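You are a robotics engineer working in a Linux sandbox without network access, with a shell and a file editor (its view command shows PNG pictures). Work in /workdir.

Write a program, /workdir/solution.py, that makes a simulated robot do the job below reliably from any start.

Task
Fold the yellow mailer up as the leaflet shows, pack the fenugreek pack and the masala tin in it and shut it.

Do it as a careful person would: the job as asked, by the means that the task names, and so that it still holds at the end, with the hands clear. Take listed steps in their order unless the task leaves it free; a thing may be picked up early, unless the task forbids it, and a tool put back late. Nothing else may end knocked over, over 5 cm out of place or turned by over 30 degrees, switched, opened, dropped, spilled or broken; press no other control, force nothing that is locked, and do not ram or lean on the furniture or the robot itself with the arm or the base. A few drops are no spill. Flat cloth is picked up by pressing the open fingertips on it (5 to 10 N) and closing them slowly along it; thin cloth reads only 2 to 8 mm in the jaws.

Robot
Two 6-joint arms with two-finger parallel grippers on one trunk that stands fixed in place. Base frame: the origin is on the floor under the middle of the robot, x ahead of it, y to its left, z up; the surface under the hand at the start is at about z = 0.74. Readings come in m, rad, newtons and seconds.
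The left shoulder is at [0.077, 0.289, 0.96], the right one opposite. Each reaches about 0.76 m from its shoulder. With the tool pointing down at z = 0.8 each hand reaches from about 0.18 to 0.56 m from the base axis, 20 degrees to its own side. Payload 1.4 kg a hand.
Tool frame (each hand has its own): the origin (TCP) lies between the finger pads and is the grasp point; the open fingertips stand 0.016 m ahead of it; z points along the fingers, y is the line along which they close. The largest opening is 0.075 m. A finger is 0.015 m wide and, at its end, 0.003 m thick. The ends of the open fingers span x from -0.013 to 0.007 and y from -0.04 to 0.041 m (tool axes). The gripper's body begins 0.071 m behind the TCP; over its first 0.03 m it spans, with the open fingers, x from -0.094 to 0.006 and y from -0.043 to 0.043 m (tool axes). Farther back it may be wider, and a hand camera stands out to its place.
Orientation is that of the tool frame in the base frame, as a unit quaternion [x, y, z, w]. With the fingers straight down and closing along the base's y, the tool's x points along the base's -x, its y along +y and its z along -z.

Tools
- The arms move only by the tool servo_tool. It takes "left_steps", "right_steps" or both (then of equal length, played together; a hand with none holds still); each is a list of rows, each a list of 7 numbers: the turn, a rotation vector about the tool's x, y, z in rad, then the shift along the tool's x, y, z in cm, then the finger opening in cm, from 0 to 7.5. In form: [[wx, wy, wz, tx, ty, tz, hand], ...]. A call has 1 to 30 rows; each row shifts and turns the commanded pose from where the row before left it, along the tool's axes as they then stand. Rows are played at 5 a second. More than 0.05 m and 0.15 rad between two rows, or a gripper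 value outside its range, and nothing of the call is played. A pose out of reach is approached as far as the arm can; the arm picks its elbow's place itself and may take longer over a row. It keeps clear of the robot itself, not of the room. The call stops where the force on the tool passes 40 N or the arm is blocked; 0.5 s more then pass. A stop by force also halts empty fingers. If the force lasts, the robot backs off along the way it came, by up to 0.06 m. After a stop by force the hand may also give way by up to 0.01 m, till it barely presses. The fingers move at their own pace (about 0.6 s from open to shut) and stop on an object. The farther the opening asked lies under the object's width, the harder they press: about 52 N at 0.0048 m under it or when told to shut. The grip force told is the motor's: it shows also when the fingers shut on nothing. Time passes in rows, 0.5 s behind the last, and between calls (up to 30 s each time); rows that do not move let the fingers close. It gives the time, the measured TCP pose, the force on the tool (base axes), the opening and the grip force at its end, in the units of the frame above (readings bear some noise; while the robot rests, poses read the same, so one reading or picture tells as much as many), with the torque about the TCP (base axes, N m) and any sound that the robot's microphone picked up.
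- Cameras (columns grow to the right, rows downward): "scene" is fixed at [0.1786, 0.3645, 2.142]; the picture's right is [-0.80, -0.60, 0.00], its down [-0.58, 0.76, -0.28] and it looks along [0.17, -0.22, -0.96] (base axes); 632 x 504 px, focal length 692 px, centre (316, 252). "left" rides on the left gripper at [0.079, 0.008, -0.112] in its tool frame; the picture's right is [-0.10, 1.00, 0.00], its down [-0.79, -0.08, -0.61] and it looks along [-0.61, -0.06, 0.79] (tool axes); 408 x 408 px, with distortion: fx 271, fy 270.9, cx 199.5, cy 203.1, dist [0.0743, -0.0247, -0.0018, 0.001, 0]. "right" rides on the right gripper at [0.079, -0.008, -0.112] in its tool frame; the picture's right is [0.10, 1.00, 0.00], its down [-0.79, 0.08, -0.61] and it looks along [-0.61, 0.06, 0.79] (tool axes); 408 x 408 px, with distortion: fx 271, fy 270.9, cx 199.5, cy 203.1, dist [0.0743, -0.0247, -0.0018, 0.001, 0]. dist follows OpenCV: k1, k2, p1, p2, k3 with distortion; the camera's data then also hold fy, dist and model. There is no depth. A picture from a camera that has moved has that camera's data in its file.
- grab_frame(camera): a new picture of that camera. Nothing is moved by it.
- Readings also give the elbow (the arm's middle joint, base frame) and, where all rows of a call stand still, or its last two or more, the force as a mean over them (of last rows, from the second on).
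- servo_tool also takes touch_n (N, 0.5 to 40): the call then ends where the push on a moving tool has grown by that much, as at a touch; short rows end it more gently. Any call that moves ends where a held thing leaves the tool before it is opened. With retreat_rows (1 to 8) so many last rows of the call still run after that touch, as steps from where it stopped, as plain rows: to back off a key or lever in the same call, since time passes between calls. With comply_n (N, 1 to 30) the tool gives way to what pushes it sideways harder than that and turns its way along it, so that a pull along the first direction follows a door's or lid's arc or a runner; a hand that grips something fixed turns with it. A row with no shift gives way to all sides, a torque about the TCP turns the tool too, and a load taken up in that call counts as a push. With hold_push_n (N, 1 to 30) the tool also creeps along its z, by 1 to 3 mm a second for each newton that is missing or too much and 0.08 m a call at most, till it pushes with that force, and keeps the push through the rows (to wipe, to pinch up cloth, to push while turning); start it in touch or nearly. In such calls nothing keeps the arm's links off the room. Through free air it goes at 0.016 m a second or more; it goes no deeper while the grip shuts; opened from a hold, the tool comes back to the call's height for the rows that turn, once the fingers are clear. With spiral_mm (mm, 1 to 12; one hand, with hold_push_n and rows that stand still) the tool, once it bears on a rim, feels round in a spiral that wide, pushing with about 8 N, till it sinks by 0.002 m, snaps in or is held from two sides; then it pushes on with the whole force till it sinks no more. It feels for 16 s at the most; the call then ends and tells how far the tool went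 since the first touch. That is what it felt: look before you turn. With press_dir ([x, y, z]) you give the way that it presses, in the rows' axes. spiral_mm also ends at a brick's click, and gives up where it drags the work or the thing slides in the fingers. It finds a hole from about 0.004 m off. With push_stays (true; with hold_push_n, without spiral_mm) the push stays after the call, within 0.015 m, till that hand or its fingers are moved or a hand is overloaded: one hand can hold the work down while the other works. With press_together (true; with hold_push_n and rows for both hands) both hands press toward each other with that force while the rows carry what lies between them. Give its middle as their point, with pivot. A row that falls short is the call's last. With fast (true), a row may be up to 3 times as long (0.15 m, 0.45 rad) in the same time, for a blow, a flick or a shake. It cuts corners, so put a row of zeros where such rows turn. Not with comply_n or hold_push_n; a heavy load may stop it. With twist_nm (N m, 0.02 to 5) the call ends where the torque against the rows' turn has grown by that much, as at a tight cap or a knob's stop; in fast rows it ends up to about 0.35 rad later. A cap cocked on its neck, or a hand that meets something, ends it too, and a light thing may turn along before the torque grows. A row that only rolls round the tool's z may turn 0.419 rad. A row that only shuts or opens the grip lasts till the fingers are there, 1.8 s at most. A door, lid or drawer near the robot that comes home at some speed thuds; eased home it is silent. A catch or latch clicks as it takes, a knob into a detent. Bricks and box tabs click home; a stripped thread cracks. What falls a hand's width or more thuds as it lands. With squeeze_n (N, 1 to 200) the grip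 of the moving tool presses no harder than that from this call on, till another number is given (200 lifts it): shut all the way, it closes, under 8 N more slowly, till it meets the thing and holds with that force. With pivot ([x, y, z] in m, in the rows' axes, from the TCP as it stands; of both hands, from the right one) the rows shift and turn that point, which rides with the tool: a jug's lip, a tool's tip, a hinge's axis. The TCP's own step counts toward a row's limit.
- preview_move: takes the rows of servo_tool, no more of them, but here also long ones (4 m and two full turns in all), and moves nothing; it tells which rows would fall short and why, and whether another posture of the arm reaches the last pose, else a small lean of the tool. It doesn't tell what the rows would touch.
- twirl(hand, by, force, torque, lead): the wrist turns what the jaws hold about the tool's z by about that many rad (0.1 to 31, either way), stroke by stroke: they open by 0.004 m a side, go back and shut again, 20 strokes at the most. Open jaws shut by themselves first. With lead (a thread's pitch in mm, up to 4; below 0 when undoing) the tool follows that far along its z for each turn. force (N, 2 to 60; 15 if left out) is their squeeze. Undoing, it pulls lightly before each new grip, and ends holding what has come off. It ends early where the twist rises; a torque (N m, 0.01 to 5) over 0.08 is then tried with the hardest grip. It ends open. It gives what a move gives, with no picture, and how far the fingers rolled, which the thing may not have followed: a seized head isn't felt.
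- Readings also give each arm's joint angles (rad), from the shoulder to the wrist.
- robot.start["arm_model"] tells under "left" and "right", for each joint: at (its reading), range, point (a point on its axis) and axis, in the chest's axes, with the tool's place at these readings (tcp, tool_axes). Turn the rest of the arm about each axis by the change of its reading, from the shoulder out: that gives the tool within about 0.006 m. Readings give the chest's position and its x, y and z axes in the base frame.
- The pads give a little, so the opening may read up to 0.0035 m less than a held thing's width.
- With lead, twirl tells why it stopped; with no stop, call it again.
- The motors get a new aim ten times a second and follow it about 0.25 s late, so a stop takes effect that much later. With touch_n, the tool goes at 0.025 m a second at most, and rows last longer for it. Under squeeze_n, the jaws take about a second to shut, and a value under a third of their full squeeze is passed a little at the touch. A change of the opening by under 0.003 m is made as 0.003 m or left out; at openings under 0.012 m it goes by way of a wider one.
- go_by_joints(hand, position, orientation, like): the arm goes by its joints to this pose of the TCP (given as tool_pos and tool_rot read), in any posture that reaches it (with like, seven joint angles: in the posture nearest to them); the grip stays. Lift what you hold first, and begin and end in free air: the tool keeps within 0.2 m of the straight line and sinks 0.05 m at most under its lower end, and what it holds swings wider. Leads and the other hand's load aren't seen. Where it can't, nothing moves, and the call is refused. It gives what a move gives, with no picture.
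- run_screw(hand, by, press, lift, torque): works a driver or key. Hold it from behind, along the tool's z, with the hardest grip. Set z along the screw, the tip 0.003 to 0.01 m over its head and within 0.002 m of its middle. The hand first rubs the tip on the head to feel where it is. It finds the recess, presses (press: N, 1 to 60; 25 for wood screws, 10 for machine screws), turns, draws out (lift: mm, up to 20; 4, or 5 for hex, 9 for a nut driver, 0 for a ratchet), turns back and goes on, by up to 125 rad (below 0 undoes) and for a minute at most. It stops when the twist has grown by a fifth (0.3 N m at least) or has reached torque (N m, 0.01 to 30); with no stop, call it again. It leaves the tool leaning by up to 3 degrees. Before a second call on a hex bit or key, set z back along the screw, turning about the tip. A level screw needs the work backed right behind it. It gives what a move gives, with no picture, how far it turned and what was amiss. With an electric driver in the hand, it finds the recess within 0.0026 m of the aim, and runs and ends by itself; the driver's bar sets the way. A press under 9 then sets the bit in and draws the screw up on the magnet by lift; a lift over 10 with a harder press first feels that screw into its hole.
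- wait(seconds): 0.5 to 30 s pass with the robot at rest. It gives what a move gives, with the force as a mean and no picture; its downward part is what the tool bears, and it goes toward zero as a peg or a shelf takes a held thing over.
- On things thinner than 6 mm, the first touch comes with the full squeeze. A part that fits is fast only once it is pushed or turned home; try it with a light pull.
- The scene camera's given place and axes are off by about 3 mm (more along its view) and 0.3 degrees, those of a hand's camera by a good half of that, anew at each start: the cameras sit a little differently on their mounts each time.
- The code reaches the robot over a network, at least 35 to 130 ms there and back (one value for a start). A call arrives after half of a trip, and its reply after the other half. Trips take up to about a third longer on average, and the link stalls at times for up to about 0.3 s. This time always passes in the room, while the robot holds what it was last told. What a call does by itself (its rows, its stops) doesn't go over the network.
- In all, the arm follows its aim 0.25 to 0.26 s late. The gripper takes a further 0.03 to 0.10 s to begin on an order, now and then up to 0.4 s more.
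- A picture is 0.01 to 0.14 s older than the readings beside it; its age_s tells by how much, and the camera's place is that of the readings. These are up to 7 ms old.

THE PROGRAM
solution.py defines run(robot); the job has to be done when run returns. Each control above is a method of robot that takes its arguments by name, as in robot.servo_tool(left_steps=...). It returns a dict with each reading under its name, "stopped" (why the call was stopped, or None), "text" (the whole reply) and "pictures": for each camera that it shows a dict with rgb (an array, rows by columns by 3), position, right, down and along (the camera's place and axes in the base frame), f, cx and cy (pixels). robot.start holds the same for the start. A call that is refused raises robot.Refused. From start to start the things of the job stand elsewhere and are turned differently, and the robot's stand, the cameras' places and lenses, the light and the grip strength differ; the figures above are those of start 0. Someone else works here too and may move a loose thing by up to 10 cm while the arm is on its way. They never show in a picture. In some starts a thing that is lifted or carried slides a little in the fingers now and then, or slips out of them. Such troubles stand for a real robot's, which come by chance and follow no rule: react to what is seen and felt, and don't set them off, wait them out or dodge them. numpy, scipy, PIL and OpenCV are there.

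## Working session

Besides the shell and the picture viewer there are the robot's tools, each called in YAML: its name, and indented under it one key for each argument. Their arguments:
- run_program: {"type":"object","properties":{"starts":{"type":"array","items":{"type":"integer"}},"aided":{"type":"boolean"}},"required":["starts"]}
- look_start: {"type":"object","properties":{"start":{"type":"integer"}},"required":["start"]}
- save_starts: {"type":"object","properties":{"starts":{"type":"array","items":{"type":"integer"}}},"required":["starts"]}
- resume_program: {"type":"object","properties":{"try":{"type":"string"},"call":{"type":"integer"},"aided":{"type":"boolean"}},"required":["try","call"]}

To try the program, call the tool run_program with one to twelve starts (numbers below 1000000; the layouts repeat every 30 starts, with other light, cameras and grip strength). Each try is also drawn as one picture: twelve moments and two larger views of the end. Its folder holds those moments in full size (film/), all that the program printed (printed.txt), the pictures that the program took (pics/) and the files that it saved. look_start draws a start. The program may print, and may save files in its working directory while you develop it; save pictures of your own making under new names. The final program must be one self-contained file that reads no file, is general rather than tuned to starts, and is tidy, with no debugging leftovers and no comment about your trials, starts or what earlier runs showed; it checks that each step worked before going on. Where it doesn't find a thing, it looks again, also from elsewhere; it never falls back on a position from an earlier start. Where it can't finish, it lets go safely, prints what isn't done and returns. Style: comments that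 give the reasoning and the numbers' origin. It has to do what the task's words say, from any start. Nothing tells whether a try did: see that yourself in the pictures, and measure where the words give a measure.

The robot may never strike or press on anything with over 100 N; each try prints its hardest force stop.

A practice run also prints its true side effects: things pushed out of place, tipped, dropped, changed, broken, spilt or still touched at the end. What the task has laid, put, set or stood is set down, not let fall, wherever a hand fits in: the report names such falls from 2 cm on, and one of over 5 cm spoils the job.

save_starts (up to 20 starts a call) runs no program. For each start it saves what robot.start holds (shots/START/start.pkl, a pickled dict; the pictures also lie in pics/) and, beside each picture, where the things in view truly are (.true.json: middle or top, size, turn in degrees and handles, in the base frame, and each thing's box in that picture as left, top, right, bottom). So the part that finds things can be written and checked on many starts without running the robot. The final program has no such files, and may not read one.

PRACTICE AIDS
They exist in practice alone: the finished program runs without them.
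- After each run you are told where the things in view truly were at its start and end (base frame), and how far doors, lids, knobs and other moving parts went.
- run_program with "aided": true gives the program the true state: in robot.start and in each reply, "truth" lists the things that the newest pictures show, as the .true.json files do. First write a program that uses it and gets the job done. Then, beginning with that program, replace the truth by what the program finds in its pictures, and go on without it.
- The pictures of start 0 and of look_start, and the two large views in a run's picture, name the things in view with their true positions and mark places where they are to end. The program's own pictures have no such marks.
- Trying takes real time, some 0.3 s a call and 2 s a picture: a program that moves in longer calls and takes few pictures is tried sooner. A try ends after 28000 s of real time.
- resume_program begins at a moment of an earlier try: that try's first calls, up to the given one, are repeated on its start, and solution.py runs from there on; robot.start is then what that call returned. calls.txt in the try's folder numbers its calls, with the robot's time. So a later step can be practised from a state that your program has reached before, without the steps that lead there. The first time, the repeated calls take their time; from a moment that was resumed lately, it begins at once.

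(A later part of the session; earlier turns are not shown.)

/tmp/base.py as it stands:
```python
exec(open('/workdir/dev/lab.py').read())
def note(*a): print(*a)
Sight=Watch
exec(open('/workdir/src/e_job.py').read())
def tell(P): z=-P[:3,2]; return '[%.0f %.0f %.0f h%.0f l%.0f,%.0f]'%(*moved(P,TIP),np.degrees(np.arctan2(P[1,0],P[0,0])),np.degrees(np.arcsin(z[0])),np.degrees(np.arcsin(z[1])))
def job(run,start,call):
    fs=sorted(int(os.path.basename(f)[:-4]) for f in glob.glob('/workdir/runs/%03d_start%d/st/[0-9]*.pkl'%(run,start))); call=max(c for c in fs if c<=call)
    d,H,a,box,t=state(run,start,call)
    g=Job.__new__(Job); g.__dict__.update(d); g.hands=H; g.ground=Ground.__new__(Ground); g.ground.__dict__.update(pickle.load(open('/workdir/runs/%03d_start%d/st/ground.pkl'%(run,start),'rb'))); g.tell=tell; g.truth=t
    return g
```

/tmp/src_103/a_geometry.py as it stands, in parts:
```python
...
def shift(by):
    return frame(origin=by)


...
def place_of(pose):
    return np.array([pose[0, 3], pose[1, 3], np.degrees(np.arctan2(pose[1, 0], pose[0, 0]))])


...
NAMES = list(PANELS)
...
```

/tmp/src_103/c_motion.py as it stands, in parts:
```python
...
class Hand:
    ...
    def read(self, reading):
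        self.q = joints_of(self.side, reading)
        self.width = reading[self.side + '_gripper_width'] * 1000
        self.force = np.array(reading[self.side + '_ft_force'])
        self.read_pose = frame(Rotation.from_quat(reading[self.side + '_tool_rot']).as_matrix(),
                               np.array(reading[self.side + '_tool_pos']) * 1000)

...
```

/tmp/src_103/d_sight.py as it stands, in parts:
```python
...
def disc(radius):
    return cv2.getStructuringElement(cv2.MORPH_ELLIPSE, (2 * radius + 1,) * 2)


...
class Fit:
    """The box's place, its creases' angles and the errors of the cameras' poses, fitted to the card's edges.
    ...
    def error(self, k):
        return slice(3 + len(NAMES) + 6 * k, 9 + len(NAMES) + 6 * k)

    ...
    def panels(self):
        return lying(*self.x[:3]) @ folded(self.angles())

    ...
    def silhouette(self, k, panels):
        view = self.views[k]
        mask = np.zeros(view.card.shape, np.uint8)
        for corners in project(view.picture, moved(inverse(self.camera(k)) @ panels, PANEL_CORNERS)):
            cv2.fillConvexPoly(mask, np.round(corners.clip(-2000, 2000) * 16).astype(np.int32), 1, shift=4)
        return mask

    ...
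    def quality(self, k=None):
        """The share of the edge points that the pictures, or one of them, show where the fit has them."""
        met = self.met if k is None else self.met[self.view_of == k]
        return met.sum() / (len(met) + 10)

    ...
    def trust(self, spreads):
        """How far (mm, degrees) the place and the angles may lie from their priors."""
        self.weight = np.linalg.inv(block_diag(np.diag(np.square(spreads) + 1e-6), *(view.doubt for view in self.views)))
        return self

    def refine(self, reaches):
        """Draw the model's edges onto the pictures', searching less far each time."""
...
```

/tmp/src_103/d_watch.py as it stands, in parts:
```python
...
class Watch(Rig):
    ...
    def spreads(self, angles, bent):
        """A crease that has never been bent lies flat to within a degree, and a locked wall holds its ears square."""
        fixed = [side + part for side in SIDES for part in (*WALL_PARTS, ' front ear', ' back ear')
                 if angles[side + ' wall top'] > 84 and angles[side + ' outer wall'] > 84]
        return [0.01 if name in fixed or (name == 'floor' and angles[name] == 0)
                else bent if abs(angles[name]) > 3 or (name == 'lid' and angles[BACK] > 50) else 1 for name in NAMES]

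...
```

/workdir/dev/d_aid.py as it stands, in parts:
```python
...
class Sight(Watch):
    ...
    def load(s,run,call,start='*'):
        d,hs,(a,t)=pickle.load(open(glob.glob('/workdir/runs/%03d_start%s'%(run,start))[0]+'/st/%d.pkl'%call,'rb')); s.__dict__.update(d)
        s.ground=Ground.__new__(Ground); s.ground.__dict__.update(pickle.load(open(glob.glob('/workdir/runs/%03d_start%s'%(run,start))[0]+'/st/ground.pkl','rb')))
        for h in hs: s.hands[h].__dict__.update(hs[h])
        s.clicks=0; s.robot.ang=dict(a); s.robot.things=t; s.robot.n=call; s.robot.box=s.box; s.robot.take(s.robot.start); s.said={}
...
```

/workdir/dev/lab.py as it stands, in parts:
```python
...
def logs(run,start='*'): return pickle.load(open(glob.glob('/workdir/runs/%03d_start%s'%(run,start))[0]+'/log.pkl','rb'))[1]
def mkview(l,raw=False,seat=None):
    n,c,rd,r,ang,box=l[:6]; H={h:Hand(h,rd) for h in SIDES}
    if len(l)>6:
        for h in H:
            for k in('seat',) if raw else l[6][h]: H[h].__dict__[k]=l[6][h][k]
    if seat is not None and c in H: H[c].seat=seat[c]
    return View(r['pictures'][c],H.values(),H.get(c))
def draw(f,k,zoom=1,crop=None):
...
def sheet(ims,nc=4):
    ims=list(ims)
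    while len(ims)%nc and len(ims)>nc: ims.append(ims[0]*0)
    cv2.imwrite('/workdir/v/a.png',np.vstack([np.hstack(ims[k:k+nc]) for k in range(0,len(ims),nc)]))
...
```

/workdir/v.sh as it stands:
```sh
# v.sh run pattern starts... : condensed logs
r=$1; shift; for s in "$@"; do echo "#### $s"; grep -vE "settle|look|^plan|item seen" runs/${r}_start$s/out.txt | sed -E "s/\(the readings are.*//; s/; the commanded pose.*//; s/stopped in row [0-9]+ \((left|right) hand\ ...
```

```bash
cd /workdir; F='s/\(the readings are.*//; s/; the commanded pose.*//'; sed -n '/right wall not locked 1/,/fenugreek/p' runs/103_start74/out.txt | grep -E "^--|^plan|==|TROUBLE|nudge|drag|!!" | sed -E "$F" | cut -c1-150 | head -50; grep -E "^--|^plan|==|TROUBLE|drag" runs/103_start74/out.txt | sed -n '/right wall not lifted 0/,/right wall not locked 0/p' | cut -c1-140; grep -E "^--|^plan|==|TROUBLE|drag" runs/103_start57/out.txt | sed -n '1,/lid not lifted 0/p' | cut -c1-140
```

```text
-- right wall not locked 1
drag [412.4 204.8 -99.8] [440. 240. -55.]
468 == t=992 [439.4 238.3 -55.2] q84  
plan 0.68 right room 6 [-74 -65 76 h177 l-45,-2] [205 -20 34 h-118 l33,-38]
nudge ('right wing', (134, 195)) [133 44 135 h23 l23,-40]
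499 !! ['stopped in row 5 (right hand): the arm was blocked
501 !! ['stopped in row 8 (right hand): the arm was blocked
503 !! ['stopped in row 8 (right hand): the arm was blocked
505 !! ['stopped in row 7 (right hand): the arm was blocked
527 == t=1100 [425.8 242.3 -53.3] q78  !RWT~53/79 !RIW~53/26
-- right wall not locked 2
drag [425.8 242.3 -53.3] [480. 200. -55.]
539 == t=1128 [481.5 200.8 -54.6] q84 tilt1 !RWT~59/79 !RIW~47/25
plan -0.26 right room 2 [-74 -65 76 h177 l-45,-2] [129 -44 22 h-113 l38,-31]
nudge ('right wing', (134, 195)) [134 47 135 h23 l23,-40]
580 !! ['stopped in row 5 (right hand): the held thing left the tool
TROUBLE the right arm does not reach there
590 == t=1227 [479.2 209.5 -53.1] q85  
-- right wall not locked 3
plan -0.17 right room 6 [-74 -65 76 h177 l-45,-2] [129 -20 29 h-119 l35,-38]
TROUBLE no way to nudge the lid
601 == t=1248 [471.  205.9 -51.5] q84  
-- right wall not locked 4
plan -0.58 right room 6 [-74 -64 76 h177 l-45,-2] [129 -20 29 h-119 l35,-38]
nudge ('right wing', (134, 195)) [134 46 135 h157 l-23,-40]
649 !! ['stopped in row 2 (right hand): the arm was blocked
TROUBLE the right arm was stopped: stopped in row 2 (right hand): the arm was blocked
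657 == t=1347 [465.9 205.  -49.2] q86  
-- right wall not locked 5
plan -1.18 right room 10 [-74 -64 76 h177 l-45,-2] [129 -28 23 h-113 l38,-31]
nudge ('right wing', (134, 195)) [134 47 135 h157 l-23,-40]
713 == t=1445 [454.6 211.3 -47.8] q82 RIW=51 !RBE~80/87
STAGE TROUBLE right wall not locked
720 == t=1453 [454.  210.6 -47.8] q81  
-- right wall not locked 0
plan 0.67 right room 10 [-74 -64 76 h177 l-45,-2] [126 -28 42 h-113 l38,-31]
nudge ('right wing', (134, 195)) [134 41 134 h157 l-23,-40]
755 !! ['stopped in row 9 (right hand): the held thing left the tool
765 !! ['heard: click, click']
781 == t=1558 [436.7 219.1 -48.4] q84  
-- fenugreek pack not packed 0
-- right wall not lifted 0
drag [393.5 315.7 -95.4] [ 480.  360. -115.]
315 == t=671 [ 477.8  359.1 -114.8] q91  
plan 1.96 right room 16 [-62 -81 79 h-0 l-0,-9] [226 -28 5 h94 l48,5]
337 == t=713 [ 475.4  360.6 -113.7] q89  
-- left wall not lifted 0
drag [ 475.4  360.6 -113.7] [480. 240. -65.]
348 == t=738 [473.  239.  -65.2] q90  
plan 1.90 left room 16 [71 -73 78 h5 l30,-8] [-226 -28 5 h-86 l-48,-5]
368 == t=780 [463.  223.8 -71.1] q82  
-- right wall not locked 0
9 == t=13 [375.  173.9 -73.5] q95  
-- back wall not lifted 0
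plan 1.86 left room 40 [-118 91 12 h176 l-12,-21]
plan 1.72 left room 17 [118 88 17 h174 l-12,-30]
53 == t=97 [284.5 333.7 -27.5] q79 B=0 BW=25 RBE=-1 
-- front wall not lifted 0
-- tip 23
plan 1.99 left room 18 [-60 145 56 h150 l-0,-10]
66 == t=130 [284.5 334.1 -27.4] q73 B=0 
-- front wall not lifted 1
-- tip 23
plan 1.99 left room 13 [70 97 36 h120 l-0,-10]
80 == t=165 [284.3 334.2 -27.4] q73 B=0 
-- front wall not lifted 2
-- tip 23
plan 1.99 left room 16 [-70 97 35 h150 l-0,-10]
94 == t=194 [284.5 334.1 -27.4] q75 B=0 
-- front wall not lifted 3
-- tip 23
plan 1.99 left room 15 [70 97 35 h-150 l-0,-10]
107 == t=218 [284.8 334.1 -27.4] q85 tilt17 
-- front wall not lifted 4
-- raise_front 140 24
plan 1.50 left room 10 [40 -93 59 h-170 l15,-40]
TROUBLE the jaws shut on nothing
118 == t=245 [292.5 351.2 -21.7] q75  
-- front wall not lifted 5
-- tip 23
plan 1.99 left room 27 [-60 146 55 h-90 l-0,-10]
131 == t=272 [292.8 351.6 -21.7] q82 tilt17 B=17 
-- front wall not lifted 6
-- raise_front 140 24
drag [292.8 351.6 -21.7] [460.  320.  -21.7]
142 == t=294 [501.  329.2 -12.8] q81 tilt24 
plan 1.98 left room 12 [-56 -94 56 h169 l-15,-43]
158 == t=339 [492.4 326.3 -12.3] q92  
-- lid not lifted 0
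```

```bash
cd /workdir; F='s/\(the readings are.*//; s/; the commanded pose.*//'; awk '$1>=338 && $1<=368' runs/103_start74/out.txt | grep -v settle | sed -E "$F" | cut -c1-130; echo; sed -n '/right wall not locked 1/,/^527/p' runs/103_start74/out.txt | sed -E "$F" | cut -c1-130 | sed -n '6,45p'
```

```text
343 l 134 -22 43 F -2 2 -1 w3 B(112 46 49) tilt1 FW=83 BW=68
348 == t=738 [473.  239.  -65.2] q90  
352 r 50 -69 44 F 1 -1 14 w2 FW=79
355 r 49 -68 89 F 2 -4 -1 w2 B(2 -6 -0) tilt18 B=18 FW=61
359 r 52 -79 45 F -0 -1 15 w2 B(5 -9 -0) B=0 FW=81 LOW=4 LIW=2
360 l -101 -2 108 F -2 4 -0 w17 B(8 -4 -3) LFE=88 LOW=86 LWT=8 LIW=7 LBE=88
362 l -236 -3 98 F 1 -1 -1 w17 B(8 -4 -3) LFE=84 LOW=45 LWT=1 LIW=1 LBE=81
363 r 74 -85 80 F -3 5 0 w44 B(11 -19 -6) FW=76
368 == t=780 [463.  223.8 -71.1] q82  

463 l 49 -71 86 F -1 -0 -1 w44 
468 == t=992 [439.4 238.3 -55.2] q84  
plan 0.68 right room 6 [-74 -65 76 h177 l-45,-2] [205 -20 34 h-118 l33,-38]
471 l -52 -67 43 F -2 -1 1 w44 
472 l -53 -66 42 F -2 0 13 w3 
nudge ('right wing', (134, 195)) [133 44 135 h23 l23,-40]
475 r 150 15 167 F 0 -6 0 w0 tilt1
477 r 135 63 141 F 1 -7 0 w0 tilt1 RLW=-2 L=-1
478 r 132 84 135 F 1 -9 1 w0 BW=86 RLW=-9 L=-6
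479 r 133 84 135 F 0 0 2 w0 
480 r 133 82 131 F -0 1 2 w0 
481 r 132 82 130 F 1 -7 0 w0 
482 r 152 30 155 F -0 5 0 w0 RLW=-1
484 look r [2.3 4.8 2.6] q47 of 158
485 r 113 -23 86 F 2 3 1 w25 RFE=90 ROW=90 RWT=4 RIW=3 RBE=90
486 r 116 -22 81 F 3 -3 1 w41 RWT=8 RIW=6
487 r 113 -16 87 F 3 -5 1 w55 RWT=12 RIW=10
488 r 103 -15 83 F 2 -4 2 w58 RWT=26 RIW=13
489 r 98 -15 77 F 3 -5 3 w61 RWT=40
490 r 94 -15 70 F 2 -6 2 w55 RWT=53 L=-1
491 r 93 -15 69 F 0 -3 4 w49 RWT=60
492 r 99 -15 62 F 0 -4 4 w43 ROW=81 RWT=83
493 r 101 -16 59 F 1 -4 5 w37 RFE=88 ROW=76 RWT=94 RIW=11 RBE=88
494 r 101 -16 61 F 2 -6 7 w37 BW=88
495 r 100 -16 60 F 3 -9 10 w35 RFE=90 RWT=76 RIW=37 RBE=90
496 r 99 -8 61 F 2 -11 14 w34 B(-4 2 2) ROW=77
497 r 97 6 60 F 1 -14 16 w34 B(-8 8 4) RWT=68 RIW=48
498 r 103 26 68 F 1 -2 5 w0 B(-8 8 4) RFE=88 ROW=79 RWT=83 RIW=27 RBE=88
499 !! ['stopped in row 5 (right hand): the arm was blocked
500 r 105 27 69 F 1 -2 3 w0 B(-8 8 4) ROW=77 RIW=23
501 !! ['stopped in row 8 (right hand): the arm was blocked
502 r 115 31 66 F 2 -2 2 w0 B(-8 8 4) RFE=85 ROW=54 RIW=31 RBE=86
503 !! ['stopped in row 8 (right hand): the arm was blocked
504 r 116 29 64 F 2 -2 2 w0 B(-7 9 4) ROW=51 RWT=85
505 !! ['stopped in row 7 (right hand): the arm was blocked
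506 r 117 29 64 F 2 -3 1 w0 B(-7 9 4)
507 r 130 -3 3 F 2 6 11 w0 B(-6 6 3) RFE=102 ROW=-0 RWT=140 RIW=42 RBE=102
508 r 132 -5 5 F 7 -0 11 w0 B(-6 6 3) tilt1 RFE=106 RWT=138
509 r 138 -5 12 F 8 -3 10 w0 B(-6 6 3) tilt1 RWT=122 RIW=38 RBE=89
510 r 140 -4 18 F 6 2 13 w0 B(-6 6 3) tilt1 RFE=103 RWT=112 RIW=34 RBE=85
```

```bash
cd /workdir; cat > /tmp/a.py <<'E'
exec(open('/tmp/base.py').read())
ims=[]
for run,start,calls in ((103,54,(510,511,536,537)),(103,74,(879,880,889,484))):
    L=logs(run,start)
    for c in calls:
        l=[x for x in L if x[0]==c][0]; v=mkview(l); g=job(run,start,c)
        best=None
        for reaches in ((24, 16, 10, 6, 4, 3, 2, 2), (60, 45, 30, 20, 14, 10, 6, 4, 3, 2)) if v.rider else ((6,4,3,2,2),(10,8,6,4,3,2,2)):
            f=Fit([v],place_of(l[7]),l[8]).trust(([3,3,1.2] if v.rider else [6,6,2.5])+g.spreads(l[8],4)).refine(reaches)
            print(start,c,l[1],'q%.2f of %d'%(f.quality(),len(f.met)),f.x[:3]-f.prior[:3],f.x[f.error(0)],'true',place_of(shift(g.off)@l[5])-f.prior[:3])
            if best is None or f.quality()>best.quality(): best=f
        ims.append(draw(best,0))
sheet(ims)
w=[]
for f in glob.glob('/workdir/runs/103_start*/st/[0-9]*.pkl')[::3]:
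    d,hs,_=pickle.load(open(f,'rb'))
    for h in hs:
        if hs[h]['opening']==0 and hs[h]['width']<5: w.append((h in d['holds'] and len(d['holds'][h])>1,round(hs[h]['width'],1)))
from collections import Counter
print(sorted(Counter(w).items()))
E
python3 /tmp/a.py
```

```text
54 510 right q0.31 of 85 [-3.7  2.5 -0.3] [-0.2 -0.3 -0.3  2.2 -1.5  0.1] true [-8.7  2.8  0.1]
54 510 right q0.31 of 85 [-3.7  2.5 -0.3] [-0.2 -0.3 -0.3  2.2 -1.5  0.1] true [-8.7  2.8  0.1]
54 511 scene q0.62 of 290 [-8.5  1.4  0.1] [-0. -0.  0.  0. -0. -0.] true [-8.7  2.8  0.1]
54 511 scene q0.61 of 292 [-8.5  1.4  0.2] [-0. -0.  0.  0. -0. -0.] true [-8.7  2.8  0.1]
54 536 left q0.38 of 102 [ 0.3 -0.1 -0.3] [-0.1 -0.3  0.1 -0.  -0.1  2.5] true [-0.2  0.2  0.6]
54 536 left q0.38 of 105 [ 0.3 -0.  -0.3] [-0.1 -0.3  0.1 -0.  -0.1  2.5] true [-0.2  0.2  0.6]
54 537 scene q0.75 of 155 [-0.   2.3 -0.2] [-0.  0. -0.  0. -0. -0.] true [-0.2  0.2  0.6]
54 537 scene q0.44 of 190 [ 0.   2.4 -0.2] [-0. -0. -0. -0. -0. -0.] true [-0.2  0.2  0.6]
74 879 left q0.27 of 47 [ 0.1 -2.3  0.2] [ 0.1 -0.1  0.   0.   1.3  1.2] true [-1.7 -0.2  0.6]
74 879 left q0.34 of 56 [-0.6 -2.2  0.2] [ 0.1 -0.1  0.   0.4  1.2  1.2] true [-1.7 -0.2  0.6]
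74 880 scene q0.54 of 273 [-1.1 -3.   0.2] [-0. -0.  0.  0.  0.  0.] true [-1.7 -0.2  0.6]
74 880 scene q0.54 of 274 [-1.  -3.1  0.3] [-0. -0.  0.  0.  0.  0.] true [-1.7 -0.2  0.6]
74 889 right q0.53 of 168 [ 0.5  3.2 -1.1] [ 0.6 -0.1  0.1 -0.4 -1.9 -1.7] true [-1.3  2.3  0.5]
74 889 right q0.54 of 132 [-0.   3.7 -0.6] [ 0.6 -0.2 -0.1 -0.  -2.2 -1.5] true [-1.3  2.3  0.5]
74 484 right q0.47 of 158 [-2.4 -0.3 -0.3] [ 0.2 -0.4 -0.2  1.6  0.1  2.5] true [-3.9  0.8  0.8]
74 484 right q0.50 of 157 [-2.5 -0.3 -0.3] [ 0.2 -0.5 -0.2  1.7  0.2  2.5] true [-3.9  0.8  0.8]
[((False, 0.0), 1081), ((False, 0.2), 2), ((False, 0.4), 12), ((False, 1.1), 2), ((False, 2.0), 2), ((False, 2.1), 2), ((False, 2.2), 1), ((False, 2.5), 3), ((False, 2.6), 11), ((False, 2.7), 4), ((False, 2.8), 1), ((False, 2.9), 1), ((False, 3.0), 2), ((True, 0.6), 3), ((True, 1.0), 4), ((True, 2.1), 2), ((True, 2.2), 25), ((True, 2.3), 7), ((True, 2.4), 75), ((True, 2.5), 37), ((True, 2.6), 392), ((True, 2.7), 179), ((True, 2.9), 10), ((True, 3.0), 3), ((True, 3.2), 3), ((True, 3.5), 2), ((True, 3.6), 1), ((True, 3.8), 1), ((True, 4.6), 2)]
```

View /workdir/v/a.png

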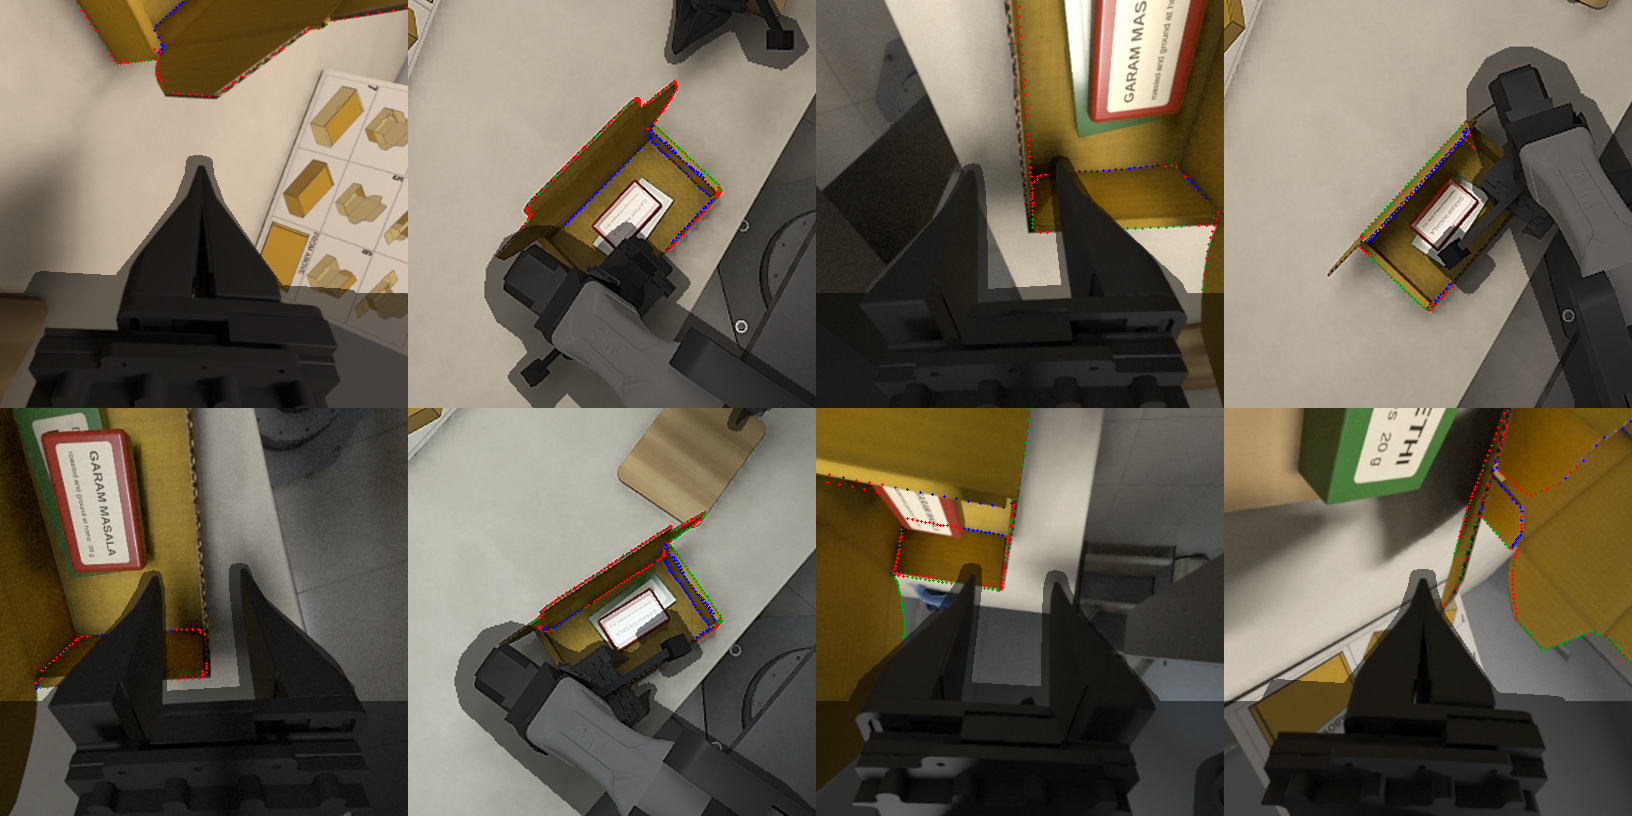

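```bash
cd /workdir; cat > /tmp/wb.py <<'E'
exec(open('/tmp/base.py').read())
def recolour(v,mode):
    c=v.colour
    if mode:
        r,g,b=np.moveaxis(c,-1,0); light=(c.min(-1)>70)&(b>0.68*np.maximum(r,g))&(c.max(-1)<250)
        if light.sum()>1500:
            grey=np.median(c[light]/c[light].mean(-1,keepdims=True),0); c=c/grey.astype(np.float32)
    r,g,b=np.moveaxis(c,-1,0); k,o={0:(.6,90),1:(.6,90),2:(.75,50),3:(.85,30)}[mode]
    v.yellow=np.clip((np.minimum(r,g*1.25)-b)/(np.maximum(r,g)*k+o),0,1); v.layers=np.dstack([v.yellow,v.layers[...,1],v.seen])
rng=np.random.default_rng(0); res={m:[] for m in range(4)}; stat={m:[] for m in range(4)}
for s in map(int,sys.argv[1:]):
    L=logs(103,s); g=job(103,s,20)
    for l in L[8::4]:
        if len(l)<9 or l[4].get('floor',0)>0: continue
        v=mkview(l); ang={n:l[4].get(n,l[8][n]) for n in NAMES}; pl=place_of(shift(g.off)@l[5])
        for m in range(4):
            recolour(v,m)
            try:
                f=Fit([v],pl,ang).trust([3,3,1.2]+g.spreads(ang,4)).refine((16,10,6,4,3,2,2))
                w=Fit([v],pl+(25,-20,12),ang).trust([3,3,1.2]+g.spreads(ang,4)).refine((6,4,3,2,2))
            except Trouble: continue
            res[m].append((l[1]=='scene',f.quality(),w.quality(),np.linalg.norm((f.x[:3]-pl)[:2]),s))
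            mask=f.silhouette(0,f.panels()); i=(cv2.erode(mask,disc(3))>0)&(v.seen>.5); o=(cv2.dilate(mask,disc(14))>cv2.dilate(mask,disc(4)))&(v.seen>.5)
            if i.sum()>500 and o.sum()>500 and f.quality()>.5: stat[m].append((*np.percentile(v.yellow[i],(15,50)),*np.percentile(v.yellow[o],(50,85))))
for m in res:
    a=np.array(res[m])
    for sc in (0,1):
        b=a[a[:,0]==sc]; print(m,'scene' if sc else 'wrist',len(b),'q pct',np.percentile(b[:,1]*100,(3,10,25,50)),'wrong',np.percentile(b[:,2]*100,(50,90,98)),'err',np.percentile(b[:,3],(50,90,98)))
    t=np.array(stat[m])*100; print('   in15',np.percentile(t[:,0],(1,5,50)),'in50',np.percentile(t[:,1],(1,5,50)),'out50',np.percentile(t[:,2],(50,95,99)),'out85',np.percentile(t[:,3],(50,95,99)))
E
export OMP_NUM_THREADS=1 OPENBLAS_NUM_THREADS=1; (time python3 /tmp/wb.py 54 55 56 57 58 > /tmp/o1 2>&1 &  python3 /tmp/wb.py 60 61 74 78 > /tmp/o2 2>&1; wait); cat /tmp/o1 /tmp/o2
```

```text
0 wrist 138 q pct [38.2 57.5 69.3 79.2] wrong [23.  33.5 38.6] err [1.2 2.4 3.3]
0 scene 62 q pct [51.5 54.5 79.1 85.3] wrong [16.3 28.  42.6] err [0.8 1.2 2.5]
   in15 [ 9.6 13.9 49.5] in50 [30.2 35.1 57.4] out50 [11.8 18.1 21.8] out85 [13.6 20.6 31.1]
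1 wrist 138 q pct [53.3 66.  75.6 83.6] wrong [23.1 33.9 39.3] err [1.2 2.4 3.1]
1 scene 62 q pct [66.9 70.8 84.1 93.2] wrong [18.  28.6 40.9] err [0.8 1.2 1.9]
   in15 [ 0.   0.7 48.1] in50 [28.8 32.2 55.6] out50 [0.8 6.5 9.8] out85 [ 2.5  9.5 23.3]
2 wrist 138 q pct [58.6 68.8 79.5 86. ] wrong [24.9 35.9 39.6] err [1.3 2.5 3.4]
2 scene 62 q pct [78.1 81.6 88.6 94.2] wrong [18.9 30.  38.1] err [0.8 1.7 2. ]
   in15 [ 0.   0.5 57.4] in50 [38.9 43.4 63.2] out50 [ 0.9  6.9 10.2] out85 [ 2.8 10.9 26. ]
3 wrist 138 q pct [57.3 70.1 79.4 86.8] wrong [24.9 35.8 39.6] err [1.4 2.6 3.6]
3 scene 62 q pct [78.3 83.3 89.9 94.1] wrong [19.3 30.6 42.3] err [0.9 1.7 2. ]
   in15 [ 0.   0.  62.2] in50 [47.3 52.2 66.3] out50 [ 0.9  6.8 10. ] out85 [ 2.9 11.3 26.8]
0 wrist 135 q pct [42.9 54.1 68.7 79.5] wrong [20.7 29.5 36.6] err [1.7 3.6 4.8]
0 scene 44 q pct [70.3 81.  90.6 92.8] wrong [20.7 30.  33.3] err [1.2 2.1 2.6]
   in15 [ 9.7 19.3 47.2] in50 [33.  35.6 56.1] out50 [10.6 15.2 15.8] out85 [11.9 20.1 32.9]
1 wrist 135 q pct [51.6 65.7 71.8 82.6] wrong [21.8 32.  38.1] err [1.8 3.7 5.9]
1 scene 44 q pct [69.4 87.2 92.9 93.9] wrong [20.8 29.9 32.4] err [1.2 2.1 2.6]
   in15 [ 3.9 16.  45. ] in50 [29.4 33.5 52.6] out50 [0.8 3.8 4.5] out85 [ 2.3 19.7 29.3]
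2 wrist 135 q pct [65.7 72.2 80.6 86.1] wrong [23.1 36.  43.4] err [1.8 3.9 6.4]
2 scene 44 q pct [72.2 90.2 93.1 94.5] wrong [20.9 29.9 32.4] err [1.2 2.  2.6]
   in15 [ 4.3 20.4 56. ] in50 [38.3 45.4 61.8] out50 [0.9 4.  5. ] out85 [ 2.7 23.4 33.1]
3 wrist 135 q pct [65.9 75.7 82.4 86.7] wrong [24.2 38.5 44.2] err [1.9 3.9 6.3]
3 scene 44 q pct [71.6 90.9 93.3 94.3] wrong [21.2 29.8 32.2] err [1.2 2.  2.6]
   in15 [ 4.5 20.7 61.7] in50 [46.1 54.5 65.4] out50 [0.9 4.1 5.3] out85 [ 2.9 25.7 34.5]
real	1m2.790s
user	1m1.830s
sys	0m0.566s
```

```bash
cd /workdir; wc -l src/*.py; cat src/c_motion.py
```

```text
   300 src/a_geometry.py
   398 src/b_ways.py
   293 src/c_motion.py
   405 src/d_sight.py
   134 src/d_watch.py
   670 src/e_job.py
    20 src/z_run.py
  2220 total
# ---------------------------------------------------------------- moving the arms
FRICTION = np.array([7, 21, 16, 12, 15, 14]) / 1000
SWEEP = np.array([350, 350, 300, 200, 170, 90])
NO_FORCE = np.zeros(3)


def joint_distance(a, b):
    return np.linalg.norm((a - b) * SWEEP, axis=-1)


class Hand:
    """One arm.  goal: the joint angles it should rest at; aim: those it is told, which lie beyond the goal by the
    joints' friction and by the give that makes the wanted force."""

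    def __init__(self, side, reading):
        self.side, self.opening = side, reading[side + '_gripper_width'] * 1000
        self.fault, self.doubt = np.zeros(9), np.diag(np.square([1.2, 1.2, 1.2, 2.5, 2.5, 2.5, 6, 6, 1.5]))
        self.twist, self.offset = np.eye(3), np.zeros(3)
        self.seat, self.seats, self.load, self.sighted = np.zeros(3), [], np.zeros((0, 3)), False
        self.read(reading)
        self.restart()

    def read(self, reading):
        self.q = joints_of(self.side, reading)
        self.width = reading[self.side + '_gripper_width'] * 1000
        self.force = np.array(reading[self.side + '_ft_force'])
        self.read_pose = frame(Rotation.from_quat(reading[self.side + '_tool_rot']).as_matrix(),
                               np.array(reading[self.side + '_tool_pos']) * 1000)

    def restart(self):
        self.aim, self.goal, self.give = self.q, self.q, np.zeros(6)

    def placed(self, q):
        """Where the tool and the links truly are at these readings."""
        pose, points = forward(self.side, q + np.radians(self.fault[:6]))
        return frame(self.twist @ pose[..., :3, :3], pose[..., :3, 3] + self.fault[6:] + self.offset), points + self.fault[6:]

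    def pose(self):
        return self.placed(self.q)[0]

    def roughly(self, pose):
        q = backward(self.side, shift(-self.fault[6:]) @ pose)[0] - np.radians(self.fault[:6])
        return q, np.minimum(q - LOW, HIGH - q).min(-1)

    def joints_for(self, pose):
        return self.roughly(frame(self.twist.T @ pose[:3, :3], pose[:3, 3] - self.offset))

    def effects(self):
        """How the tool turns (degrees) and shifts (mm) with each fault."""
        axes, anchors = hinges(self.side, self.q)
        return np.block([[axes.T, np.zeros((3, 3))], [np.radians(np.cross(axes, self.pose()[:3, 3] - anchors)).T, np.eye(3)]])

    def spread(self):
        return self.effects() @ self.doubt @ self.effects().T + np.diag(np.square([0.5] * 3 + [2] * 3))

    def learn(self, error, left):
        """A picture has shown the tool off by this error, but for the covariance left.  What the faults can explain
        of it holds everywhere; the rest holds around here."""
        pose, spread, self.sighted = self.pose(), self.spread(), True
        gain = self.doubt @ self.effects().T @ np.linalg.inv(spread)
        self.fault = self.fault + gain @ error
        self.doubt = self.doubt - gain @ (spread - left) @ gain.T + np.diag(np.square([0.04] * 6 + [0.2] * 3))
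        now = self.pose()
        self.twist = from_rotvec(np.radians(error[:3])) @ pose[:3, :3] @ now[:3, :3].T @ self.twist
        self.offset = self.offset + pose[:3, 3] + error[3:] - now[:3, 3]

    def track(self, stops, point, step, swing):
        """(joints, opening, give) row by row; the tool's point goes straight from stop to stop."""
        pose, opening, give, out = self.placed(self.goal)[0], self.opening, self.give, []
        for target, wanted, force in stops:
            wanted = opening if wanted is None else wanted
            a, b = moved(pose, point), moved(target, point)
            rotvec = to_rotvec(pose[:3, :3].T @ target[:3, :3])
            low = moved(target, finger_points(wanted))[:, 2].min() < TABLE + 15
            count = int(np.ceil(max(np.linalg.norm(b - a) / step, np.linalg.norm(rotvec) / swing,
                                    low * (a - b)[2] / 8, 1)))
            for part in np.arange(1, count + 1) / count:
                q, margin = self.joints_for(frame(pose[:3, :3] @ from_rotvec(rotvec * part), a + (b - a) * part)
                                            @ shift(-np.asarray(point)))
                if margin < -0.02:
                    raise Trouble(f'the {self.side} arm does not reach there')
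                share = min(1, 14 / (softness(self.side, q) * np.linalg.norm(force) + 1e-6))
                out.append((q, opening + (wanted - opening) * part,
                            give * (1 - part) + levers(self.side, q, point) @ force * share / STIFFNESS * part))
            pose, opening, give = target, wanted, out[-1][2]
        return out

    def rows(self, track):
        """A joint that moves is led by its friction; the lead builds up within the first few mrad."""
        rows = []
        for q, opening, give in track:
            lead = self.aim - self.goal - self.give
            lead = np.clip(lead + 8 * (q + give - self.goal - self.give),
                           np.minimum(lead, -FRICTION), np.maximum(lead, FRICTION))
            self.goal, self.give, self.opening = q, give, opening
            rows += self.rows_to(q + give + lead)
        return rows

    def rows_to(self, aim):
        aim = np.clip(aim, LOW + 0.004, HIGH - 0.004)
        start, end = forward(self.side, self.aim)[0], forward(self.side, aim)[0]
        rotvec, way = to_rotvec(start[:3, :3].T @ end[:3, :3]), end[:3, 3] - start[:3, 3]
        count = int(np.ceil(max(np.linalg.norm(way) / 49, np.linalg.norm(rotvec) / 0.148, 1)))
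        self.aim = aim
        return [[*map(float, rotvec / count), *map(float, way @ start[:3, :3] @ from_rotvec(rotvec * i / count) / count / 10),
                 float(np.clip(self.opening / 10, 0, 7.5))] for i in range(count)]


class Rig:
    """Both arms, and what is known of the things around them."""

    def __init__(self, robot):
        self.robot = robot
        self.hands = {side: Hand(side, robot.start) for side in SIDES}
        self.box, self.angles, self.loose = np.eye(4), dict.fromkeys(NAMES, 0), set()
        self.ground, self.eye, self.holds, self.clicks = None, None, {}, 0
        self.random = np.random.default_rng(0)

    def heard(self, reply):
        self.clicks += reply['text'].count('click')
        for hand in self.hands.values():
            hand.read(reply)

    def play(self, hand, rows, hold=2, **options):
        rows = rows + [[0.] * 6 + [float(np.clip(hand.opening / 10, 0, 7.5))]] * hold
        for i in range(0, len(rows), 30):
            try:
                reply = self.robot.servo_tool(**{hand.side + '_steps': rows[i:i + 30]}, **options)
            except self.robot.Refused as refusal:
                self.start_afresh(hand)
                hand.restart()
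                raise Trouble(f'the {hand.side} arm refused: {refusal}') from refusal
            self.heard(reply)
            if reply['stopped'] or 'out of reach' in reply['text']:
                if reply['stopped']:
                    self.resume(self.hands[other(hand.side)])
                else:
                    self.start_afresh(hand)
                hand.restart()
                why = reply['stopped'] or 'out of reach'
                raise (Slip if 'left the tool' in why else Trouble)(f'the {hand.side} arm was stopped: {why}')

    def resume(self, hand):
        """A stop makes the robot drop its aim for the resting arm too."""
        aim, hand.aim = hand.aim, hand.q
        if hand.side in self.holds:
            self.heard(self.robot.servo_tool(**{hand.side + '_steps': hand.rows_to(aim)}))
        else:
            hand.restart()

    def start_afresh(self, hand):
        """After a row has fallen short, only a move to a given pose tells where the arm is being sent."""
        try:
            self.heard(self.robot.go_by_joints(
                hand=hand.side, position=list(hand.read_pose[:3, 3] / 1000 + 0.004 * Z),
                orientation=list(Rotation.from_matrix(hand.read_pose[:3, :3]).as_quat())))
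        except self.robot.Refused:
            pass

    def move(self, hand, stops, point=TIP, step=30, swing=0.09, hold=2, **options):
        """stops: poses in the floor's frame, or (pose, opening), or (pose, opening, force in the floor's axes)."""
        stops = [(*stop, NO_FORCE)[:3] if isinstance(stop, tuple) else (stop, None, NO_FORCE) for stop in stops]
        stops = [(self.box @ pose, opening, self.box[:3, :3] @ force) for pose, opening, force in stops]
        self.play(hand, hand.rows(hand.track(stops, point, step, swing)), hold, **options)

    def wait(self, seconds):
        for part in np.diff(np.linspace(0, seconds, int(np.ceil(seconds / 30)) + 1)):
            self.heard(self.robot.wait(seconds=float(part)))

    def at(self, hand):
        return inverse(self.box) @ hand.pose()

    def settle(self, hand, within=1.5, point=TIP):
        """Take up what the joints lack of their goal; one that has to turn back first crosses its friction."""
        way = np.sign(hand.aim - hand.goal - hand.give)
        for more in np.arange(7) * 0.4:
            lack = hand.goal - hand.q
            if np.linalg.norm(lack @ levers(hand.side, hand.q, point)) * 1000 < within + more:
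                return
            lack *= abs(lack) > 0.0012
            back = (lack != 0) & (np.sign(lack) != way)
            way = np.where(lack != 0, np.sign(lack), way)
            self.play(hand, hand.rows_to(hand.aim + lack + back * way * FRICTION * 1.1), 1)

    def shortfall(self, hand):
        """The further force (floor's axes) that it would take to bring the fingertips to their goal."""
        arms = levers(hand.side, hand.q, TIP)
        return np.linalg.solve(arms.T @ (arms / STIFFNESS[:, None]), (hand.goal - hand.q) @ arms) @ self.box[:3, :3]

    def insist(self, hand, way, first, last, most, **options):
        """Follow a way from one of its keys to another, half a key at a time, each time adding most of the force that
        was lacking.  That force turns with the card that is pushed."""
        push = NO_FORCE
        for step in np.arange(first, last, 0.5):
            stops = [way.at(step + more) for more in (0.125, 0.25, 0.375, 0.5)]
            with suppress(Slip):
                self.move(hand, [(pose, opening, axes @ push) for pose, opening, axes, _ in stops], step=12, hold=0, **options)
            push = push + 0.6 * self.shortfall(hand) @ stops[-1][2]
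            push *= most / max(np.linalg.norm(push), most)

    def rocks(self):
        """With the back wall only a little bent, the blank may rock onto its lid or its floor whenever it is let go."""
        return bool(self.loose) and 8 < self.angles['back wall'] < 45

    def withdraw(self, hand, pose, way):
        """As far from a pose along a way (floor's axes) as the arm goes."""
        ends = shift(np.outer(np.linspace(0, 1, 9), way)) @ pose
        free = (hand.roughly(self.box @ ends)[1] > 0.03) & (trunk_gap(self.box @ ends) > 3)
        self.move(hand, [ends[max(np.argmin(np.r_[True, free[1:], False]) - 1, 0)]], hold=0)

    def room(self, hand, q, things, openings):
        """Clearance (mm) of an arm in these postures from things (a tree of points), table, trunk and the other arm."""
        pose, points = hand.placed(q)
        local = moved(inverse(pose), things.data).astype(np.float32)
        hull = moved(pose, np.vstack([CORNERS, finger_points(openings.max()), hand.load]))
        lowest = np.minimum(hull[..., 2] - TABLE, self.ground.above(hull)).min(-1)
        links, load = things.query(bones(points)[:, 6:])[0].min(-1), things.query(moved(pose, hand.load))[0].min(-1, initial=99)
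        return np.minimum.reduce([np.minimum(body_gap(local), finger_gap(local, openings[:, None])).min(-1), lowest, load - 5,
                                  links - LINK, trunk_gap(pose) + 5, np.minimum(q - LOW, HIGH - q).min(-1) * 300,
                                  arms_gap(hand.side, q, self.hands[other(hand.side)].q)])

    def route(self, hand, end, opening):
        """Straight legs in joint space to a posture.  Trees of legs grow from both ends till they meet, first toward
        postures that back off from the ends, then at random.  The room asked for grows from what there is at the
        ends to 20 mm, or to less where no such way turns up."""
        tilts = (0, self.angles['back wall']) if self.rocks() else (self.angles['floor'],)
        things = moved(self.box, np.vstack([cloud({**self.angles, 'floor': tilt}) for tilt in tilts]))
        things = cKDTree(np.vstack([things[things[:, 2] > TABLE + 4], (0, 0, 0)]))
        ends = np.array([hand.goal, end])
        least = np.r_[[self.room(hand, q[None], things, np.array([width]))[0] for q, width in zip(ends, (hand.opening, opening))]]

        def advance(a, b, wanted):
            """The free postures on the leg from a to b, and whether they are all of it."""
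            q = np.linspace(a, b, int(joint_distance(a, b) / 20) + 2)[1:]
            far = joint_distance(q[:, None], ends)
            asked = np.minimum(wanted, (np.minimum(least * wanted / 28, least - 4) + wanted / 200 * far).min(-1))
            widths = np.interp(far[:, 0] / (far.sum(1) + 1e-6), (0.3, 0.7), (hand.opening, opening))
            for first in range(0, len(q), 8):
                some = slice(first, first + 8)
                tight = self.room(hand, q[some], things, widths[some]) < asked[some]
                if tight.any():
                    return list(q[:max(first + tight.argmax() - 1, 0)]), False
            return list(q), True

        def grow(tree, target, wanted):
            way = min(tree, key=lambda way: joint_distance(way[-1], target))
            more, there = advance(way[-1], target, wanted)
            tree += [way + more] * bool(more)
            return way + more, there

        def shortened(way, wanted):
            legs, at = [], 0
            while at < len(way) - 1:
                at = next((i for i in range(len(way) - 1, at + 1, -2) if advance(way[at], way[i], wanted)[1]), at + 1)
                legs.append(way[at])
            return legs

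        poses, trees = forward(hand.side, ends)[0], [[[q]] for q in ends]
        vias = backward(hand.side, np.concatenate([poses] + [backed for far in (50, 110) for backed in
                                                             (poses @ shift(-far * Z), shift(far * Z) @ poses)]))[0]
        for i in range(1200):
            wanted, side = (20, 12, 7, 7)[i // 300], i % 2
            via = vias[i] if i < len(vias) else ends[0] + (end - ends[0]) * self.random.random() + self.random.normal(0, 60 + i % 300, 6) / SWEEP
            way = grow(trees[side], via, wanted)[0]
            rest, there = grow(trees[1 - side], way[-1], wanted)
            if there:
                return shortened((way + rest[-2::-1])[::1 - 2 * side], wanted)
        raise Trouble(f'no free way for the {hand.side} arm')

    def travel(self, hand, pose, opening, pace=1.0, squeeze=200, tries=2):
        """Through free air to a pose in the base frame; the jaws change midway."""
        hand.twist, hand.offset = np.eye(3), np.zeros(3)
        end, margin = hand.joints_for(pose)
        if margin < 0:
            raise Trouble(f'the {hand.side} arm does not reach there')
        track, start = [], hand.goal
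        for via in self.route(hand, end, opening):
            poses = forward(hand.side, np.linspace(start, via, 9))[0]
            count = max(np.linalg.norm(np.diff(poses[:, :3, 3], axis=0), axis=1).sum() / 42,
                        np.linalg.norm(np.diff(poses[:, :3, :3], axis=0), axis=(1, 2)).sum() / 0.18) / pace
            track += [*np.linspace(start, via, int(count) + 2)[1:], via]
            start = via
        widths = np.interp(np.linspace(0, 1, len(track)), (0.3, 0.7), (hand.opening, opening))
        try:
            self.play(hand, hand.rows([(q, w, np.zeros(6)) for q, w in zip(track, widths)]), 1, squeeze_n=squeeze)
        except Trouble as trouble:
            if not tries or 'out of reach' not in str(trouble):
                raise
            self.travel(hand, pose, opening, pace / 2, squeeze, tries - 1)
        if tries and joint_distance(hand.q, hand.goal) > 30:
            note('desync', joint_distance(hand.q, hand.goal))
            hand.restart()
            self.travel(hand, pose, opening, pace, squeeze, tries - 1)
```

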